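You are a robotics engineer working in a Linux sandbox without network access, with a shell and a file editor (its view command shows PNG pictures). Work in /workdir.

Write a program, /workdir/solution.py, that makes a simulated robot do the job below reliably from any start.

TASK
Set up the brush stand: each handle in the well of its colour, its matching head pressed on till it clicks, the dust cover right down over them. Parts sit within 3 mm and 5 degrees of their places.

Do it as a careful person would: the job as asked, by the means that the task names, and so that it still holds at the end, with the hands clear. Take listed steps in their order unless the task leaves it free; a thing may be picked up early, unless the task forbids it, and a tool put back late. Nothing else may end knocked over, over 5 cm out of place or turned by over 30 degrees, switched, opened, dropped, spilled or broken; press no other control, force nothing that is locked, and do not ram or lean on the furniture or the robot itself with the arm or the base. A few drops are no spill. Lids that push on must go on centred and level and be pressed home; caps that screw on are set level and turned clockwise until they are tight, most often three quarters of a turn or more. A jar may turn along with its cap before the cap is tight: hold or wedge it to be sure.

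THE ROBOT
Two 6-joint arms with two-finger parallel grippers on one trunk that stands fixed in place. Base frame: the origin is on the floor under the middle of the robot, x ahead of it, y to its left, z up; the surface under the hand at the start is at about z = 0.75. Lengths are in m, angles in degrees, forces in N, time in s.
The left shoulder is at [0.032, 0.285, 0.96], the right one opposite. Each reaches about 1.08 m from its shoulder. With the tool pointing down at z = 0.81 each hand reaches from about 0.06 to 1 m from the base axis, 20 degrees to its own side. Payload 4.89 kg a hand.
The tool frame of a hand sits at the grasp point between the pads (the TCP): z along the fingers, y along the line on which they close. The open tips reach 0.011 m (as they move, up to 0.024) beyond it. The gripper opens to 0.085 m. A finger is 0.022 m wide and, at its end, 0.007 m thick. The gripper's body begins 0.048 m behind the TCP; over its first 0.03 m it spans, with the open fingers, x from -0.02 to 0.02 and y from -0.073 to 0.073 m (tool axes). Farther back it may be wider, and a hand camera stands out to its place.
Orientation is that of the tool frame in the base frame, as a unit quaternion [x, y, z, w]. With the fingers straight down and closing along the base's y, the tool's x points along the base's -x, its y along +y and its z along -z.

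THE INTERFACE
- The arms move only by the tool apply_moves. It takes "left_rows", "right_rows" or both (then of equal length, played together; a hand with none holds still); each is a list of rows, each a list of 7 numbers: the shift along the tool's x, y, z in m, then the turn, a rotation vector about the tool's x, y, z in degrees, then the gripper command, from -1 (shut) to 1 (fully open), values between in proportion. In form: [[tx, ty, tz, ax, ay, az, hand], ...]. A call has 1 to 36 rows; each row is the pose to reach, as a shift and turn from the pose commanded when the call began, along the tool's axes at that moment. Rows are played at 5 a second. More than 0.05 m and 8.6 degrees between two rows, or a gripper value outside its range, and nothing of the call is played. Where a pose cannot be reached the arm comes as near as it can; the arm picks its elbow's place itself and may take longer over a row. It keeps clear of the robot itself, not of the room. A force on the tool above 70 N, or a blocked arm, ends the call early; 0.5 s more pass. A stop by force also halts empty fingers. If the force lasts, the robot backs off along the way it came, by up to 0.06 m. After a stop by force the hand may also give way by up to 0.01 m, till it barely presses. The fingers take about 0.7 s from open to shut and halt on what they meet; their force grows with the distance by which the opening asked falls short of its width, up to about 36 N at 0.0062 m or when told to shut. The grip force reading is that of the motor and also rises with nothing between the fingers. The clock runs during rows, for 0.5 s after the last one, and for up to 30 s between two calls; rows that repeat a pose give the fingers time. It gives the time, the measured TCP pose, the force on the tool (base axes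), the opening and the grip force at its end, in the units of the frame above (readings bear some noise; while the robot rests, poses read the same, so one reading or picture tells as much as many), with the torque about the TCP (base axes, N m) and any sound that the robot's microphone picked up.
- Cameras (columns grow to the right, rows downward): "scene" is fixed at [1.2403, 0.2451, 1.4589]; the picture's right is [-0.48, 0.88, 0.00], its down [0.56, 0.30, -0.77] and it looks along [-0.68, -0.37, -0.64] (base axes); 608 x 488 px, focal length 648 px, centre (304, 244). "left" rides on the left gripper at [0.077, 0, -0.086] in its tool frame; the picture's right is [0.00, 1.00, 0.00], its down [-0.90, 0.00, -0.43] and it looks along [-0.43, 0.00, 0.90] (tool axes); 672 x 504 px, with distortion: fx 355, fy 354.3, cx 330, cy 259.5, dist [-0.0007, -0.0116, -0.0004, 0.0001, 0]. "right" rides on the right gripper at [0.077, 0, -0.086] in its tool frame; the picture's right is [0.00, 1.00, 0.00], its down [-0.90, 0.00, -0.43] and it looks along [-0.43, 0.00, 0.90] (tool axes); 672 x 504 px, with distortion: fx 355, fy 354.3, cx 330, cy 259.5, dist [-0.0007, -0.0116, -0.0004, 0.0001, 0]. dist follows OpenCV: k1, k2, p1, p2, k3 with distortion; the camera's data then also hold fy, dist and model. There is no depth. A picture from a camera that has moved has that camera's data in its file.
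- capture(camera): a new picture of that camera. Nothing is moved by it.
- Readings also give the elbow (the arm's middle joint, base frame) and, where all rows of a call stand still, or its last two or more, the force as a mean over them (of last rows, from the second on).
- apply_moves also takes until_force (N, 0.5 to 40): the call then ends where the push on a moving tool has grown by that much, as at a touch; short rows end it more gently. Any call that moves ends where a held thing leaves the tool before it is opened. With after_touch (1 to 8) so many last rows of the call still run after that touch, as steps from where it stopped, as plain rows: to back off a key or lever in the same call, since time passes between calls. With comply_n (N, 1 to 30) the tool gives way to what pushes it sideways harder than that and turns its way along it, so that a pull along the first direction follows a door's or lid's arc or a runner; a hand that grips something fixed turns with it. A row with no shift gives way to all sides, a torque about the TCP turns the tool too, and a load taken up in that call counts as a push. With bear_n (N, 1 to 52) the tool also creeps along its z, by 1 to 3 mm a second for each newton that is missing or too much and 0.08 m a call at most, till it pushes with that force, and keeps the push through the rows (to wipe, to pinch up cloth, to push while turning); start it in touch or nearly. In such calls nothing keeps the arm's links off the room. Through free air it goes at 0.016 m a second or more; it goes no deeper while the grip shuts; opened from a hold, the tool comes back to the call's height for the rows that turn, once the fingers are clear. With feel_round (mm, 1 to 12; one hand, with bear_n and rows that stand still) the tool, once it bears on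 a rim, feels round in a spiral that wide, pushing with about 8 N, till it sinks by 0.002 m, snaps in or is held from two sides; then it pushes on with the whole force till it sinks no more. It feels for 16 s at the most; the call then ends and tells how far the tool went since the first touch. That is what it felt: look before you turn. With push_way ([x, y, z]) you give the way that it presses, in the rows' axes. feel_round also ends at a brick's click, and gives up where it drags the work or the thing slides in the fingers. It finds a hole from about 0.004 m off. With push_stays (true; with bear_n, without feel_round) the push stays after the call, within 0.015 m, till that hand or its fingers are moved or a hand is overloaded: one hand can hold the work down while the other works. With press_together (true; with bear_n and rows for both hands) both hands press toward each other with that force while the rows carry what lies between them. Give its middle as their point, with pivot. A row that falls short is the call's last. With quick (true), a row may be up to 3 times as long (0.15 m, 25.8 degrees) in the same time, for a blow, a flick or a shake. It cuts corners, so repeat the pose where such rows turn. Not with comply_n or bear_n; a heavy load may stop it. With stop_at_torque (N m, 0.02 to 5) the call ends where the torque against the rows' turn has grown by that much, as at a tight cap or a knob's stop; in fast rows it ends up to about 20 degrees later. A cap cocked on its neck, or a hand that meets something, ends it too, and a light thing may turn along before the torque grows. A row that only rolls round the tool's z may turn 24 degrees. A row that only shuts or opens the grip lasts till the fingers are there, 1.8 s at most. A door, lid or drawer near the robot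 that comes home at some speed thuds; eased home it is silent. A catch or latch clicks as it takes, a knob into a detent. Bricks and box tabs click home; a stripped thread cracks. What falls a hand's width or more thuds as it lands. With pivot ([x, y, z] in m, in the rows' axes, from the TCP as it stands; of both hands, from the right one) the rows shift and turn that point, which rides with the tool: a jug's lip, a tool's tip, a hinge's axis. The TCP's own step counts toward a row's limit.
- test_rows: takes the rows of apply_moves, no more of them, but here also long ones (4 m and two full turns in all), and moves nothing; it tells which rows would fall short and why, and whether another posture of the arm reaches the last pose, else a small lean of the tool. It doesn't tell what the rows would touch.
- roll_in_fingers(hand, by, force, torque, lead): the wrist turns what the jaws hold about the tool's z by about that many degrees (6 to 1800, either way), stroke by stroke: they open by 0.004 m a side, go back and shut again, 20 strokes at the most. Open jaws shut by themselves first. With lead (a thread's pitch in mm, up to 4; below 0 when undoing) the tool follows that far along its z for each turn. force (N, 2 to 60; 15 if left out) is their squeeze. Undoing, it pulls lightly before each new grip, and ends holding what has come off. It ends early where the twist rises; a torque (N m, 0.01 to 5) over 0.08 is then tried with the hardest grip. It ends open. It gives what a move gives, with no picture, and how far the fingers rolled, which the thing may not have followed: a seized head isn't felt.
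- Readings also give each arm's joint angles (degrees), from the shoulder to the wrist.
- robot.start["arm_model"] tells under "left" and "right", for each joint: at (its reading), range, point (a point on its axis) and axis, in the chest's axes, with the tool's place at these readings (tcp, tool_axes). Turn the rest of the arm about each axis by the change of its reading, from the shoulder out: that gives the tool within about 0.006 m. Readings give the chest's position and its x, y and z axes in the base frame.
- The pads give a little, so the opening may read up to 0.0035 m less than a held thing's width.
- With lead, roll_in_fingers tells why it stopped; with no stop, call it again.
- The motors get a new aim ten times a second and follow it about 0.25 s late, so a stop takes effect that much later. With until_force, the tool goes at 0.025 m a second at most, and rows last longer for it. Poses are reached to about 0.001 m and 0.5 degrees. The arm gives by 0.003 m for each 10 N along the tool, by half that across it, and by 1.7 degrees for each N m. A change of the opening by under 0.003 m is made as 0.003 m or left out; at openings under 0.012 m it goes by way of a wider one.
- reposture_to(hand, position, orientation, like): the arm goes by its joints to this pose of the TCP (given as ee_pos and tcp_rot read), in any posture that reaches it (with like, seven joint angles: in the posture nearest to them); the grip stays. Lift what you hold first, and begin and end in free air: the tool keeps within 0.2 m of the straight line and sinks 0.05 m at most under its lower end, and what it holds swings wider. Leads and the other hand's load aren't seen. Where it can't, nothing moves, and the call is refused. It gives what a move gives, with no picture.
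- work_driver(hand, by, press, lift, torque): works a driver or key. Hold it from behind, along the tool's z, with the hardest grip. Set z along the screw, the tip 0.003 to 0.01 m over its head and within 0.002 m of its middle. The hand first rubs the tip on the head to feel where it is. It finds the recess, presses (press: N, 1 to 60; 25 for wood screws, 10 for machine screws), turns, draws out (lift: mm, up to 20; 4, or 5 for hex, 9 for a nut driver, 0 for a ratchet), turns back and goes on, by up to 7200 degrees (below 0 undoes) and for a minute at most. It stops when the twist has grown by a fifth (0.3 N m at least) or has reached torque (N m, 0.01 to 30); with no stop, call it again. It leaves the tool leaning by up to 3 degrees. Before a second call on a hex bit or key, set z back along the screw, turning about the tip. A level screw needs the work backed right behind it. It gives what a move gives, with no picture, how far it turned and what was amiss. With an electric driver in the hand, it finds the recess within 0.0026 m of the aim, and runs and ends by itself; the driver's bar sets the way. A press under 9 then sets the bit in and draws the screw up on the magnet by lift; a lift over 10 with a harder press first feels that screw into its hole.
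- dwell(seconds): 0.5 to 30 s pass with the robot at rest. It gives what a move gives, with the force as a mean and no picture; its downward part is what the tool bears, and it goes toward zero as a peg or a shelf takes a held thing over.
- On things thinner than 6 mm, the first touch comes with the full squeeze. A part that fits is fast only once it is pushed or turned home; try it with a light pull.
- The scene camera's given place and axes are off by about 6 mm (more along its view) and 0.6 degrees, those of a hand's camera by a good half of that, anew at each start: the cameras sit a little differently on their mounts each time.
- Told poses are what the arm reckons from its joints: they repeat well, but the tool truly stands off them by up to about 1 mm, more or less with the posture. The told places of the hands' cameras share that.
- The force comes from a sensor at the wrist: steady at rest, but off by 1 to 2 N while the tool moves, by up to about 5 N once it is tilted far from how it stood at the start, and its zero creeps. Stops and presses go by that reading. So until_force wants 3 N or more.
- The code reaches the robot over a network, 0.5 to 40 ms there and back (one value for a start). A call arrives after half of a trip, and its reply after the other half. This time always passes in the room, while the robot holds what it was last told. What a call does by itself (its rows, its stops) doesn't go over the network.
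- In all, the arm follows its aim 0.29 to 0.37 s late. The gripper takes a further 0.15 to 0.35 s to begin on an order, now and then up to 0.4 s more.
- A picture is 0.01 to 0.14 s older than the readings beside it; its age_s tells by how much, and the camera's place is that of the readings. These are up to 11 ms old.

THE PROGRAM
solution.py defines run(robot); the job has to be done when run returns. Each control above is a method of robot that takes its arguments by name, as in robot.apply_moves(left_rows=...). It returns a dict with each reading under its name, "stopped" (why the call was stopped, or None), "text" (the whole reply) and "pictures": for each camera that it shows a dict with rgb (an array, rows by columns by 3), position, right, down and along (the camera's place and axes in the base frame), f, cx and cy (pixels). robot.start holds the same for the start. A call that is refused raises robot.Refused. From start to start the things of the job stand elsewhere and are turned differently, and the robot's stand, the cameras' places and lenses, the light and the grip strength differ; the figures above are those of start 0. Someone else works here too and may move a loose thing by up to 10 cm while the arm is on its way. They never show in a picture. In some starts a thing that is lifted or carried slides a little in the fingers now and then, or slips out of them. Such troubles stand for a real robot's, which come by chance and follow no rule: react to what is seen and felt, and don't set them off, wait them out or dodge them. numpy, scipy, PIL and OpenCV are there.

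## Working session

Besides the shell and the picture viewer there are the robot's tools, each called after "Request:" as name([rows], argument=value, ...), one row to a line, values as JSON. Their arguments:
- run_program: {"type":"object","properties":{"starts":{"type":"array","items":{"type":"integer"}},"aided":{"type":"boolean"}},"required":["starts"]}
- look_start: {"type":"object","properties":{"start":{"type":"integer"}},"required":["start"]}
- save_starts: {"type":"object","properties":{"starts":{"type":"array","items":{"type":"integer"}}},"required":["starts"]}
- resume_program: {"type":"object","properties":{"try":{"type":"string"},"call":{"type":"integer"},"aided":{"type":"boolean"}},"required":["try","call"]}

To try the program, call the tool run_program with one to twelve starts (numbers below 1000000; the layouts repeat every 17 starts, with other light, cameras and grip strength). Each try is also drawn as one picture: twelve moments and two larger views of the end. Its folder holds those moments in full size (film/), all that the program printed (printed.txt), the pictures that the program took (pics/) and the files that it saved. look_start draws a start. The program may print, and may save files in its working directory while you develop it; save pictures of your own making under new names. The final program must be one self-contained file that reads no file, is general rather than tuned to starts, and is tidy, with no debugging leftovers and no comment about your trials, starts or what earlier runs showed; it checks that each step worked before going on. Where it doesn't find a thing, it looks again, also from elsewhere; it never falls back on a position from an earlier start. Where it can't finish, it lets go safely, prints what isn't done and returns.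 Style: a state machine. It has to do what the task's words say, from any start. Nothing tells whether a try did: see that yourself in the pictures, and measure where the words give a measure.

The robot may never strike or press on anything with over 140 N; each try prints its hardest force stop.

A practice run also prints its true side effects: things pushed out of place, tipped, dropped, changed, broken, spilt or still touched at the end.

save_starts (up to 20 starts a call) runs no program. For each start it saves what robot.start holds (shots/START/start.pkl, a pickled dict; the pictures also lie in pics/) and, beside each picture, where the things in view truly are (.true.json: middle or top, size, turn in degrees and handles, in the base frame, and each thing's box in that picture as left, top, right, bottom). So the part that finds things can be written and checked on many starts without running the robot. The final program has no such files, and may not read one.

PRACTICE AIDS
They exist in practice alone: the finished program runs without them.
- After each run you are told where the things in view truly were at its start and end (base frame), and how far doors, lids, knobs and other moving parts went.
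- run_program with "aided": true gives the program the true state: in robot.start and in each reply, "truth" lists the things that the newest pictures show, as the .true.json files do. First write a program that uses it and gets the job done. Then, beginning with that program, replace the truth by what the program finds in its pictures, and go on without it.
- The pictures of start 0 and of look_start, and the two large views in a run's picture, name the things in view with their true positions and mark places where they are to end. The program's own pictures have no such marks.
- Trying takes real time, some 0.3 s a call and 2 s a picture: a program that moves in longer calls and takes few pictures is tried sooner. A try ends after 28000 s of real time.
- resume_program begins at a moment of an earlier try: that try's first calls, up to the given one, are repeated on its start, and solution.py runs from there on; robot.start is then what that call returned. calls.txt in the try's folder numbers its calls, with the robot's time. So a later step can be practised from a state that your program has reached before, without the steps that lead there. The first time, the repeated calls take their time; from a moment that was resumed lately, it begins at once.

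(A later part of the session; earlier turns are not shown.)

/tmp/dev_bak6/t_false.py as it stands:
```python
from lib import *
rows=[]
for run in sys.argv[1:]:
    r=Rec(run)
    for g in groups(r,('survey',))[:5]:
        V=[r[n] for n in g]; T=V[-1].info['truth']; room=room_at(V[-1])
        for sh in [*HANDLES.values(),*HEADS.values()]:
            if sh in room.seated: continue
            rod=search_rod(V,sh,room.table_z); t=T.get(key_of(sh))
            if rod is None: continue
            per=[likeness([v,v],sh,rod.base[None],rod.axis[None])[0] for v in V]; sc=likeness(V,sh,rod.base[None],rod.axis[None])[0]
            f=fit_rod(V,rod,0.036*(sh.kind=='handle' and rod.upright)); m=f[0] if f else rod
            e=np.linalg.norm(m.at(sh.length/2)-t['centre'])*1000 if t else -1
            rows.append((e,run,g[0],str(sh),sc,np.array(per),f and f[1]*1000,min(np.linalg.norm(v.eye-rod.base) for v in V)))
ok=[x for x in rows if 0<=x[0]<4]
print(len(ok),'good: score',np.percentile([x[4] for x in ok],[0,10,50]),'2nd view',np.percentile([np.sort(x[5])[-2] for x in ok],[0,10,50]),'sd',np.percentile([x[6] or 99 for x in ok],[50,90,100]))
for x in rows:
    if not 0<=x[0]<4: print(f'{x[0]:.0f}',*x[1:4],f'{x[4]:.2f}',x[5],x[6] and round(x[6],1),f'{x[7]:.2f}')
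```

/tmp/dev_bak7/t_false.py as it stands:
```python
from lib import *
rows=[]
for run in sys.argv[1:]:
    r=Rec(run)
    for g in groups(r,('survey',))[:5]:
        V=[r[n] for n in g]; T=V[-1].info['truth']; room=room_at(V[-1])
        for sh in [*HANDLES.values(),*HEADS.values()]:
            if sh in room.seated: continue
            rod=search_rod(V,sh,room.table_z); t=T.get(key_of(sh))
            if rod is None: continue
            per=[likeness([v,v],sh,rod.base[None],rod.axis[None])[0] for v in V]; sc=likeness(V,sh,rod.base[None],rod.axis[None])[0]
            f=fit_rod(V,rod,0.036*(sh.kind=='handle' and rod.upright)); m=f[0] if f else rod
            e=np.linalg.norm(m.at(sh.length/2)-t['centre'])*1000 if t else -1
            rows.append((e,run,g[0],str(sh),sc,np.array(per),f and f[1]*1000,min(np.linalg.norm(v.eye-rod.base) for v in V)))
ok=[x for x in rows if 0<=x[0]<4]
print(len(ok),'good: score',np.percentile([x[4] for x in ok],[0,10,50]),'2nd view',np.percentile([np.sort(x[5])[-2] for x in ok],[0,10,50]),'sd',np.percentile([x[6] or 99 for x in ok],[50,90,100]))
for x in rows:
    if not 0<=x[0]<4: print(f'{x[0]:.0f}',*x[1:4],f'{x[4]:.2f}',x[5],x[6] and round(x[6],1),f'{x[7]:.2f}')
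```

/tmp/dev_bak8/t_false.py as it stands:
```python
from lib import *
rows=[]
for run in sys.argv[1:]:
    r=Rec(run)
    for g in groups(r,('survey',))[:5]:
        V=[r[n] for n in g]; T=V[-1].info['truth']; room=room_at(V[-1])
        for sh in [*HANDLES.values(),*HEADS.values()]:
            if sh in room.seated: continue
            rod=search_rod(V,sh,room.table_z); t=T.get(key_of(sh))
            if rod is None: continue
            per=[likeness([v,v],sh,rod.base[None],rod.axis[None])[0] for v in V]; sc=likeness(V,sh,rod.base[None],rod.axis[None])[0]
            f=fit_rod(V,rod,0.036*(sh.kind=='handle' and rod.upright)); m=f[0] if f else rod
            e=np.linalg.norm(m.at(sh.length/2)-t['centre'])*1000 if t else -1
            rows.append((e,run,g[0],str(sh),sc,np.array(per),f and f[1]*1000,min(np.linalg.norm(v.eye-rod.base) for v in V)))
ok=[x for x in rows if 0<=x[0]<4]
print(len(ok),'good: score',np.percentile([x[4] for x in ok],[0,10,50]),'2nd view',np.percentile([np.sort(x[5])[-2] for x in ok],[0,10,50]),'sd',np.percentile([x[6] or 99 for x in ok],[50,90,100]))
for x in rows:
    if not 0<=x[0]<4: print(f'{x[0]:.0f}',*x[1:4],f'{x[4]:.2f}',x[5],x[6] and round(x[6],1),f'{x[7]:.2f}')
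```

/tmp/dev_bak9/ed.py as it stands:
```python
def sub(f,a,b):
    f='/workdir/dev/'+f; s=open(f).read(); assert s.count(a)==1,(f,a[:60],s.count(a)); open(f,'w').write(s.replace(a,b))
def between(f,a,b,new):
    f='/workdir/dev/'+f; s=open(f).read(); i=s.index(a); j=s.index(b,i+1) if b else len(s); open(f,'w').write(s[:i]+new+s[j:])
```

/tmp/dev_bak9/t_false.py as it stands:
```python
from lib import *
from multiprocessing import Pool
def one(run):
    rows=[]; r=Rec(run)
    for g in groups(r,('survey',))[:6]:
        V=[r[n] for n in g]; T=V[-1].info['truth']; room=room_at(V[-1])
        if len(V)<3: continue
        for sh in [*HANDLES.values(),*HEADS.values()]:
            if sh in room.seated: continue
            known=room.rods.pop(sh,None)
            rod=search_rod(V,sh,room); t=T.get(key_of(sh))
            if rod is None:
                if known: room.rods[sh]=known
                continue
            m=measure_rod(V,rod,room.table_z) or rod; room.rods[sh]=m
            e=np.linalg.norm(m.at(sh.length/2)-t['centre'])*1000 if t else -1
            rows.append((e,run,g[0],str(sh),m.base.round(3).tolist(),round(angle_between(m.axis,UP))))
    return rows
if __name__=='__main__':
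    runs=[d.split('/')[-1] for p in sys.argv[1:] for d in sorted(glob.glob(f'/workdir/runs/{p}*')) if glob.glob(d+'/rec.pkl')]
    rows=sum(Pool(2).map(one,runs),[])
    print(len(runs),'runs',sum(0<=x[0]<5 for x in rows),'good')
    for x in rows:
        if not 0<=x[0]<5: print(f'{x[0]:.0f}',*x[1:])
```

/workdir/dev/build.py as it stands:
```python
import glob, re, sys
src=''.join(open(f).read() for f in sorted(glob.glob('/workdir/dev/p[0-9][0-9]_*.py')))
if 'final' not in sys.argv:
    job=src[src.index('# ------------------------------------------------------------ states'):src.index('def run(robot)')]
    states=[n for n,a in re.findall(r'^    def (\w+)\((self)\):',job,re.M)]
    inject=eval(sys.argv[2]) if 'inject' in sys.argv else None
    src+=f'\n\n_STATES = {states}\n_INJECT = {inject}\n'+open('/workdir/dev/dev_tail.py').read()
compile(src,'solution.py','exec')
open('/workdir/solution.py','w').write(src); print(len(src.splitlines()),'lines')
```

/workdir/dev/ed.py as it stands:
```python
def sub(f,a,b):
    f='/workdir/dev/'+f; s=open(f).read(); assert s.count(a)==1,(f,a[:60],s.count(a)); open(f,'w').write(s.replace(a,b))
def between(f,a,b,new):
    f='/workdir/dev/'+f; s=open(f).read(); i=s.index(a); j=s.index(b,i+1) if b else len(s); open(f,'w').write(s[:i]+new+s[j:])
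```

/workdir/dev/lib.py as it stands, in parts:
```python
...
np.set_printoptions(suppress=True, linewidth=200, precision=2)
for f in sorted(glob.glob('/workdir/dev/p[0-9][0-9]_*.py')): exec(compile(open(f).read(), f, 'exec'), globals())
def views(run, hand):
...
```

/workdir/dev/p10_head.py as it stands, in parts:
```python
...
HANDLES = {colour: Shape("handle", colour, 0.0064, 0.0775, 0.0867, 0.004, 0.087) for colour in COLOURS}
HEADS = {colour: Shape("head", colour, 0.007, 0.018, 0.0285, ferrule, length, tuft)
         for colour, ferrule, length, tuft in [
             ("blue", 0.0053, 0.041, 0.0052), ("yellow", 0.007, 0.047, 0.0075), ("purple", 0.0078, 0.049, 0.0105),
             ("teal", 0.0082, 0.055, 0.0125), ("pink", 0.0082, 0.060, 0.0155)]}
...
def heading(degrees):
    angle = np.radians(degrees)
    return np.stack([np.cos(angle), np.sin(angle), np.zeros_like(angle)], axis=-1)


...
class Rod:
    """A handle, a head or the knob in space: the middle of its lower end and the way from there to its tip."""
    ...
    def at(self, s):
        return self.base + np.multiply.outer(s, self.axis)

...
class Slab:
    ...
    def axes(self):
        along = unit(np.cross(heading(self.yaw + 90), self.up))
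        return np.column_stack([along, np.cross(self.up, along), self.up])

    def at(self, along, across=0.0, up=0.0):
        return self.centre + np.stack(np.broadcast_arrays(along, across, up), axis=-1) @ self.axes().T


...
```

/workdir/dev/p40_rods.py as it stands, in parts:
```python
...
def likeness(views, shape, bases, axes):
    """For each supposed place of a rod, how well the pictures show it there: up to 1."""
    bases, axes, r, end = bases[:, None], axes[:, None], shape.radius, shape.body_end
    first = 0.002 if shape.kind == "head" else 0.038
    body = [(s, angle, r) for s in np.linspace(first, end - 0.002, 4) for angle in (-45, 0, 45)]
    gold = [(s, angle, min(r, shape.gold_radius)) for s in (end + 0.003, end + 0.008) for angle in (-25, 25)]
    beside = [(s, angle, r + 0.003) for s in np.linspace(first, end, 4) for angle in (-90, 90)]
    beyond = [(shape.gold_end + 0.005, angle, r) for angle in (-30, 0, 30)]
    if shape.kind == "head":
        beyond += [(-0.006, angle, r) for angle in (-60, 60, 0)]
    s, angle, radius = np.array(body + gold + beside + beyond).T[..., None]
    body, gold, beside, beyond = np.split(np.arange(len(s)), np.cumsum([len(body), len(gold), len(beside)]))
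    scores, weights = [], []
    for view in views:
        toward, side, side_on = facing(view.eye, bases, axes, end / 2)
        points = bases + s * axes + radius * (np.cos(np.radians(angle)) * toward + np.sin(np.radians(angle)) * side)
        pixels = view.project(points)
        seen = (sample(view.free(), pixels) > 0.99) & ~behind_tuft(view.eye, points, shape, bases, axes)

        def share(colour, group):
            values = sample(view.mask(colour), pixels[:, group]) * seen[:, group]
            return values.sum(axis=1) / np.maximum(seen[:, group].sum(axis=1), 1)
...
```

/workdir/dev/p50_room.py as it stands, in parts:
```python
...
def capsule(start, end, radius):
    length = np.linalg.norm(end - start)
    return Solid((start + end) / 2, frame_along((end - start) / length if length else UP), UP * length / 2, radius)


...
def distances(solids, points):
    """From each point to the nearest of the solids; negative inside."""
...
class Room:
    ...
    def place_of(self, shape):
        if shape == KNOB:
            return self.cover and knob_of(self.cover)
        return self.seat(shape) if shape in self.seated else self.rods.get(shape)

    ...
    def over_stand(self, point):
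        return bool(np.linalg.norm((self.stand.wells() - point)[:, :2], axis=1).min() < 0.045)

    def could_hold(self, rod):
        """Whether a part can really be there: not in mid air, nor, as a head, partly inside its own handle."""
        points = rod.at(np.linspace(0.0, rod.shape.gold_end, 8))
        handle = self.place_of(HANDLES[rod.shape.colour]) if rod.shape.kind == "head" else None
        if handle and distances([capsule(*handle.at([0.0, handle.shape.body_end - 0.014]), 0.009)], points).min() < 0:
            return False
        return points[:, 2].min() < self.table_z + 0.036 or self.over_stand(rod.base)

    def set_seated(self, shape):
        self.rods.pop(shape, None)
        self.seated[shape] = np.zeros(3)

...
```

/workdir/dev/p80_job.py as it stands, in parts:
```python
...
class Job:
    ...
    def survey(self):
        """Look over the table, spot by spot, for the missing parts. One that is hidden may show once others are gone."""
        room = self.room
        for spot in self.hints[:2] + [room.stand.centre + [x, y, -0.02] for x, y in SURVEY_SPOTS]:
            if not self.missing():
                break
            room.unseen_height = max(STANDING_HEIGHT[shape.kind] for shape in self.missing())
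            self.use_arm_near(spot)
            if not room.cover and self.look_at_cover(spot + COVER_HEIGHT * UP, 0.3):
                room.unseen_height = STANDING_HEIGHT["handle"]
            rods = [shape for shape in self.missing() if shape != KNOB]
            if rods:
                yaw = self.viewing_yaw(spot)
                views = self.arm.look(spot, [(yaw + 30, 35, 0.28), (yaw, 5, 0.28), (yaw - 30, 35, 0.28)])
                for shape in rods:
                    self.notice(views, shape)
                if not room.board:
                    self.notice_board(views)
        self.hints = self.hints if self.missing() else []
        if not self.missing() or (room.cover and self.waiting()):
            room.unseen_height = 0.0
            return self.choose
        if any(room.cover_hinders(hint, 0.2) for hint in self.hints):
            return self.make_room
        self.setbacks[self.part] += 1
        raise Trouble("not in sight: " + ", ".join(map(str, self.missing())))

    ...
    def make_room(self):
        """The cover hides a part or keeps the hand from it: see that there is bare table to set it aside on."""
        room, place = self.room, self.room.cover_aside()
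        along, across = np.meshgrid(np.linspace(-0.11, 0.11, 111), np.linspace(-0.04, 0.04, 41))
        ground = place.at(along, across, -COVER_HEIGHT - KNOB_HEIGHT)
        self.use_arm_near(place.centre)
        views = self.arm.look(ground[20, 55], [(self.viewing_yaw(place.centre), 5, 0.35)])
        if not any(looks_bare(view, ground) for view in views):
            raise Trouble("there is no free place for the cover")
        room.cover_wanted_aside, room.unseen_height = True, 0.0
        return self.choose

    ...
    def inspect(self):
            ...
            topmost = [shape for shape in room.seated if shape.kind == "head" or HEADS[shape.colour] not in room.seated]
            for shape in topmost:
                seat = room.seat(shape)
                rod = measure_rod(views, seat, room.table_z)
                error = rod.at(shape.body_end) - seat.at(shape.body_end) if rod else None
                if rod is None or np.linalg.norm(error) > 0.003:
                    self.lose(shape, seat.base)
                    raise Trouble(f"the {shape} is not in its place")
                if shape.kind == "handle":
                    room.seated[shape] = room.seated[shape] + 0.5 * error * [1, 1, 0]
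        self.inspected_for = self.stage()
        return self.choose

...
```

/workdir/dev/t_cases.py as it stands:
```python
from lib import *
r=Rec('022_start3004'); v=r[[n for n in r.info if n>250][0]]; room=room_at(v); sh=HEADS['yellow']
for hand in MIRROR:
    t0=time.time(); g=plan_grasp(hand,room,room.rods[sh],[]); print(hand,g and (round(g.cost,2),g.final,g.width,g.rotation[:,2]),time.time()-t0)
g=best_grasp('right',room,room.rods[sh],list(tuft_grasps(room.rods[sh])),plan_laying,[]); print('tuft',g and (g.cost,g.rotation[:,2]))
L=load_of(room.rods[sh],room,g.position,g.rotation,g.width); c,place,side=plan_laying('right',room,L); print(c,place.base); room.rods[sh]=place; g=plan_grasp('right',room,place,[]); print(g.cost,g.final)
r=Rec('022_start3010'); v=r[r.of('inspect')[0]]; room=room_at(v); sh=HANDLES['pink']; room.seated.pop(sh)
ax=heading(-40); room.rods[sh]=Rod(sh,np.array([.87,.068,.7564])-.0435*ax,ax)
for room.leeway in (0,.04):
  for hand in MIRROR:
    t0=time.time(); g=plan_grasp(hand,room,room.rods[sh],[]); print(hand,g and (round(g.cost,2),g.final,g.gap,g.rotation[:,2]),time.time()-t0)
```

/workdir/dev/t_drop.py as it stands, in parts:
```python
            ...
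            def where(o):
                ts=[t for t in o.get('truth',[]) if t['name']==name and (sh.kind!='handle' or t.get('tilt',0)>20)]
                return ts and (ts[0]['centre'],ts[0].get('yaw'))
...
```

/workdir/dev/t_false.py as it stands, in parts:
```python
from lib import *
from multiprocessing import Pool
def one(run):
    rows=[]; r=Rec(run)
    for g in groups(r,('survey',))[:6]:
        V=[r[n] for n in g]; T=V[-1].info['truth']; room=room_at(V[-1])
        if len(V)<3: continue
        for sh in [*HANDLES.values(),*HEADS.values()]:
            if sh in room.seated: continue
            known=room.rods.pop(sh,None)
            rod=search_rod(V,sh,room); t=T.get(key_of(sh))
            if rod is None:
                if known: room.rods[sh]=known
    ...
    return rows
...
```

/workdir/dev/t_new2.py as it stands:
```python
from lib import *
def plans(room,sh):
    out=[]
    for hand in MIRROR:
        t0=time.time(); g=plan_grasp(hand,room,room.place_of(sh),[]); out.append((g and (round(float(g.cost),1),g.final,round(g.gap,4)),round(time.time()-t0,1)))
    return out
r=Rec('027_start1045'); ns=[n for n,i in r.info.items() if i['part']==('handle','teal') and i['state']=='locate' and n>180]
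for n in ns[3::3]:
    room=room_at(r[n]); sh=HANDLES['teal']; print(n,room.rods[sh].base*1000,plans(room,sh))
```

```bash
cd /workdir/dev; cat >> t_new2.py <<'EOF'
for x in (.654,.650,.648,.647,.646):
    ax=heading(-82); room.rods[sh]=Rod(sh,np.array([x,.194,.7644])-.0435*ax,ax); print(x,plans(room,sh))
EOF
sed -i 's/for n in ns\[3::3\]:/for n in ns[3:4]:/' t_new2.py; python3 t_new2.py; python3 t_false.py 016 026 027 | cut -c1-150 | tail -30
```

```text
382 [633.86 235.04 764.81] [((1.8, True, 0.004), 0.1), ((1.7, True, 0.004), 0.1)]
0.654 [(None, 0.9), (None, 1.1)]
0.65 [(None, 1.2), (None, 1.8)]
0.648 [(None, 1.0), (None, 1.3)]
0.647 [((6.2, False, 0.002), 1.6), ((6.2, False, 0.002), 2.5)]
0.646 [((6.3, False, 0.002), 1.0), ((6.3, False, 0.002), 0.9)]
22 runs 448 good
451 016_start23 39 yellow handle [0.725, -0.224, 0.77] 98
18 016_start307 39 yellow head [0.709, -0.186, 0.76] 94
430 026_start1040 39 yellow handle [0.744, -0.229, 0.83] 147
10 026_start1042 87 purple handle [0.731, -0.083, 0.757] 90
452 026_start1043 39 yellow handle [0.741, -0.227, 0.768] 99
307 026_start1043 102 yellow head [0.816, 0.173, 0.764] 72
29 026_start1043 134 yellow handle [0.828, 0.252, 0.754] 43
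339 026_start1043 134 yellow head [0.814, 0.162, 0.765] 79
664 026_start1044 49 teal handle [0.713, -0.504, 0.774] 92
7 026_start1044 68 yellow handle [0.705, 0.114, 0.761] 10
12 026_start1045 95 pink handle [0.813, 0.134, 0.762] 94
6 026_start1046 58 blue handle [0.768, 0.21, 0.761] 6
172 026_start1046 126 pink head [0.793, -0.077, 0.774] 101
11 026_start1046 151 yellow handle [0.887, 0.01, 0.781] 69
428 027_start1040 39 yellow handle [0.749, -0.224, 0.834] 154
29 027_start1042 237 yellow head [0.714, -0.309, 0.765] 87
450 027_start1043 39 yellow handle [0.726, -0.223, 0.772] 96
431 027_start1045 51 yellow handle [0.669, -0.202, 0.757] 32
8 027_start1046 58 blue handle [0.768, 0.206, 0.761] 9
7 027_start1049 109 purple handle [0.825, 0.168, 0.775] 97
14 027_start1049 109 pink handle [0.905, 0.186, 0.765] 87
```

```bash
cd /workdir/dev; mkdir -p /tmp/old && cp /tmp/dev_bak9/*.py /tmp/old/ && cp lib.py /tmp/old/ && cd /tmp/old && sed -i "s#/workdir/dev/p\[0-9\]#/tmp/old/p[0-9]#" lib.py && python3 t_false.py 016 026 027 | cut -c1-150 | tail -30
```

```text
22 runs 448 good
18 016_start307 39 yellow head [0.709, -0.186, 0.76] 94
10 026_start1042 87 purple handle [0.731, -0.083, 0.757] 90
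307 026_start1043 102 yellow head [0.816, 0.174, 0.764] 73
7 026_start1044 68 yellow handle [0.705, 0.114, 0.761] 10
12 026_start1045 95 pink handle [0.813, 0.134, 0.762] 94
6 026_start1046 58 blue handle [0.768, 0.21, 0.761] 6
11 026_start1046 126 yellow handle [0.837, -0.003, 0.81] 103
221 026_start1046 151 yellow handle [0.838, -0.291, 0.799] 112
14 026_start1046 151 yellow head [0.809, -0.227, 0.764] 64
10 026_start1047 129 yellow handle [0.672, 0.053, 0.757] 86
29 027_start1042 237 yellow head [0.714, -0.309, 0.765] 87
635 027_start1045 58 yellow head [0.86, 0.387, 0.757] 80
8 027_start1046 58 blue handle [0.768, 0.206, 0.761] 9
10 027_start1047 208 blue handle [0.755, 0.087, 0.768] 77
7 027_start1049 109 purple handle [0.825, 0.168, 0.775] 97
14 027_start1049 109 pink handle [0.905, 0.186, 0.765] 87
```

```bash
cd /workdir/dev; python3 - <<'EOF'
from ed import *
between('p50_room.py','    def could_hold(','    def set_seated(','''    def could_hold(self, rod):
        """Whether a part can really be there: not in mid air, in the table or in the other part of its colour."""
        handle, head = (rod if shape == rod.shape else self.place_of(shape)
                        for shape in (HANDLES[rod.shape.colour], HEADS[rod.shape.colour]))
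        if handle and head and distances([capsule(*handle.at([0.0, handle.shape.body_end - 0.014]), 0.009)],
                                         head.at(np.linspace(0.0, head.shape.gold_end, 8))).min() < 0:
            return False
        lowest = rod.at([0.0, rod.shape.gold_end])[:, 2].min() - self.table_z
        return lowest > -0.008 and (lowest < 0.036 or self.over_stand(rod.base))

''')
EOF
python3 t_false.py 016 026 027 | cut -c1-150 | tail -30
```

```text
22 runs 449 good
451 016_start23 39 yellow handle [0.725, -0.224, 0.77] 98
18 016_start307 39 yellow head [0.709, -0.186, 0.76] 94
430 026_start1040 39 yellow handle [0.744, -0.229, 0.83] 147
10 026_start1042 87 purple handle [0.731, -0.083, 0.757] 90
452 026_start1043 39 yellow handle [0.741, -0.227, 0.768] 99
307 026_start1043 102 yellow head [0.816, 0.173, 0.764] 72
29 026_start1043 134 yellow handle [0.828, 0.252, 0.754] 43
339 026_start1043 134 yellow head [0.814, 0.162, 0.765] 79
664 026_start1044 49 teal handle [0.713, -0.504, 0.774] 92
7 026_start1044 68 yellow handle [0.705, 0.114, 0.761] 10
12 026_start1045 95 pink handle [0.813, 0.134, 0.762] 94
6 026_start1046 58 blue handle [0.768, 0.21, 0.761] 6
172 026_start1046 126 pink head [0.793, -0.077, 0.774] 101
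11 026_start1046 151 yellow handle [0.887, 0.01, 0.781] 69
428 027_start1040 39 yellow handle [0.749, -0.224, 0.834] 154
29 027_start1042 237 yellow head [0.714, -0.309, 0.765] 87
450 027_start1043 39 yellow handle [0.726, -0.223, 0.772] 96
8 027_start1046 58 blue handle [0.768, 0.206, 0.761] 9
7 027_start1049 109 purple handle [0.825, 0.168, 0.775] 97
14 027_start1049 109 pink handle [0.905, 0.186, 0.765] 87
```

```bash
cd /workdir/dev; python3 - <<'EOF'
from ed import *
sub('p40_rods.py','''    first = 0.002 if shape.kind == "head" else 0.038
''','''    first = 0.002
''')
sub('p40_rods.py','''    scores, weights = [], []
''','''    if shape.kind == "handle":
        s = np.where((axes[..., 2:] > 0.9) & (s < end), (s + end) / 2, s)
    scores, weights = [], []
''')
EOF
python3 t_false.py 016 026 027 | cut -c1-150 | tail -30; python3 t_new.py | head -12
```

```text
22 runs 456 good
18 016_start307 39 yellow head [0.709, -0.186, 0.76] 94
307 026_start1043 102 yellow head [0.816, 0.173, 0.764] 72
8 026_start1044 68 yellow handle [0.705, 0.117, 0.761] 12
6 026_start1046 58 blue handle [0.768, 0.211, 0.761] 5
172 026_start1046 126 pink head [0.793, -0.077, 0.774] 101
241 027_start1042 100 yellow head [0.728, -0.043, 0.76] 94
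29 027_start1042 237 yellow head [0.714, -0.309, 0.765] 87
7 027_start1046 58 blue handle [0.768, 0.207, 0.761] 8
7 027_start1049 109 purple handle [0.825, 0.168, 0.775] 97
18 027_start1049 109 pink handle [0.895, 0.19, 0.773] 95
1045 [170, 172, 174] (array([-0.34,  0.01,  0.23]), 46) True 0.5
    [(np.float64(3.6), False, 0.013), (np.float64(3.6), False, 0.013)]
1045 [176, 178, 180] (array([-0.79, -0.2 ,  0.34]), 45) True 0.5
    [(np.float64(3.6), False, 0.013), (np.float64(3.6), False, 0.013)]
1045 [182, 184, 186] None False 0.3
1047 [160, 162, 164] (array([-0.3 , -0.18, -0.31]), 47) True 0.4
    [(np.float64(0.0), True, 0.013), (np.float64(0.1), True, 0.013)]
1047 [166, 168, 170] None False 0.3
1047 [172, 174, 176] None False 0.3
1042 ('handle', 'teal') [None, None] True
   cover [None, (np.float64(3.5), False, 0.024)]
   then [(np.float64(0.2), True, 0.013), (np.float64(0.2), True, 0.013)] [np.float64(-0.5), np.float64(-1.0)]
```

```bash
cd /workdir/dev; python3 - <<'EOF'
from ed import *
sub('p80_job.py','ground[20, 55]','ground.mean(axis=(0, 1))')
sub('p40_rods.py','''    first = 0.002
''','')
sub('p40_rods.py','np.linspace(first, end - 0.002, 4) for angle','np.linspace(0.002, end - 0.002, 4) for angle')
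sub('p40_rods.py','np.linspace(first, end, 4) for angle','np.linspace(0.002, end, 4) for angle')
sub('p40_rods.py','''    """For each supposed place of a rod, how well the pictures show it there: up to 1."""''','''    """For each supposed place of a rod, how well the pictures show it there: up to 1.

    Of a standing handle only the upper half counts."""''')
sub('p80_job.py','''        """Look over the table, spot by spot, for the missing parts. One that is hidden may show once others are gone."""''','''        """Look over the table for the missing parts. One that is hidden may show once others are out of the way."""''')
EOF
cat > chk.py <<'EOF'
import ast,re
s=open('/workdir/solution.py').read(); t=ast.parse(s)
print('long',[i+1 for i,l in enumerate(s.splitlines()) if len(l)>120])
names=[n.name for n in ast.walk(t) if isinstance(n,(ast.FunctionDef,ast.ClassDef))]+[x.id for n in t.body if isinstance(n,ast.Assign) for g in n.targets for x in ast.walk(g) if isinstance(x,ast.Name)]+[a.asname or a.name for n in t.body if isinstance(n,(ast.Import,ast.ImportFrom)) for a in n.names]
print('unused',[n for n in names if len(re.findall(r'\b'+n+r'\b',s))<2])
for f in ast.walk(t):
    if isinstance(f,ast.FunctionDef):
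        st={x.id for x in ast.walk(f) if isinstance(x,ast.Name) and isinstance(x.ctx,ast.Store)}|{a.arg for a in f.args.args}; ld={x.id for x in ast.walk(f) if isinstance(x,ast.Name) and isinstance(x.ctx,ast.Load)}
        if st-ld-{'_','self'}: print('unused local',f.name,st-ld-{'_','self'})
EOF
python3 build.py final; python3 chk.py; python3 t_cases.py; python3 t_mc.py 60 2>&1 | tail -5
```

```text
2238 lines
long []
unused ['__str__']
right (np.float64(1.82), True, 0.014, array([ 0.82,  0.  , -0.57])) 0.11244392395019531
left (np.float64(1.82), True, 0.014, array([ 0.82,  0.  , -0.57])) 0.09421420097351074
tuft (np.float64(1.0), array([ 0.26,  0.  , -0.97]))
0.0 [0.83 0.05 0.75]
0.009436406174704075 True
right (np.float64(7.22), False, 0.012, array([-0.11,  0.41, -0.91])) 0.35535717010498047
left None 0.6472094058990479
right (np.float64(7.18), False, 0.012, array([-0.11,  0.41, -0.91])) 0.3976626396179199
left (np.float64(5.77), False, 0.004, array([-0.,  0., -1.])) 0.5008018016815186
('stand', 'none', 4, 'yellow', -68, 44, 177, 0, 11, 877, [0.79, 0.12])
('stand', 'none', 10, 'teal', 128, 30, -30, 0, 63, 700, [0.84, -0.11])
('on', 'none', 12, 'purple', -16, 6, -110, 0, 0, 422, [0.89, -0.25])
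('stand', 'none', 5, 'yellow', -10, 45, 10, 0, 5, 796, [0.84, -0.09])
('stand', 'none', 8, 'teal', -108, 46, 8, 0, 4, 732, [0.79, 0.11])
```

```bash
cd /workdir/dev; cp ../solution.py final_028.py.txt; python3 t_mc.py 60 2>&1 | head -4 | cut -c1-700
```

```text
[(('board', 'ends'), 7), (('board', 'final'), 11), (('board', 'shift'), 2), (('on', 'final'), 18), (('on', 'none'), 1), (('on', 'shift'), 1), (('stand', 'ends'), 4), (('stand', 'final'), 3), (('stand', 'none'), 9), (('stand', 'shift'), 4)]
('stand', 'none', 2, 'pink', 3, 55, -172, 0, 3, 204, [0.95, -0.18])
('stand', 'none', 11, 'blue', -96, 45, -170, 0, 0, 151, [0.93, -0.08])
('stand', 'none', 14, 'blue', 128, 35, 170, 0, 0, 246, [0.98, -0.12])
```

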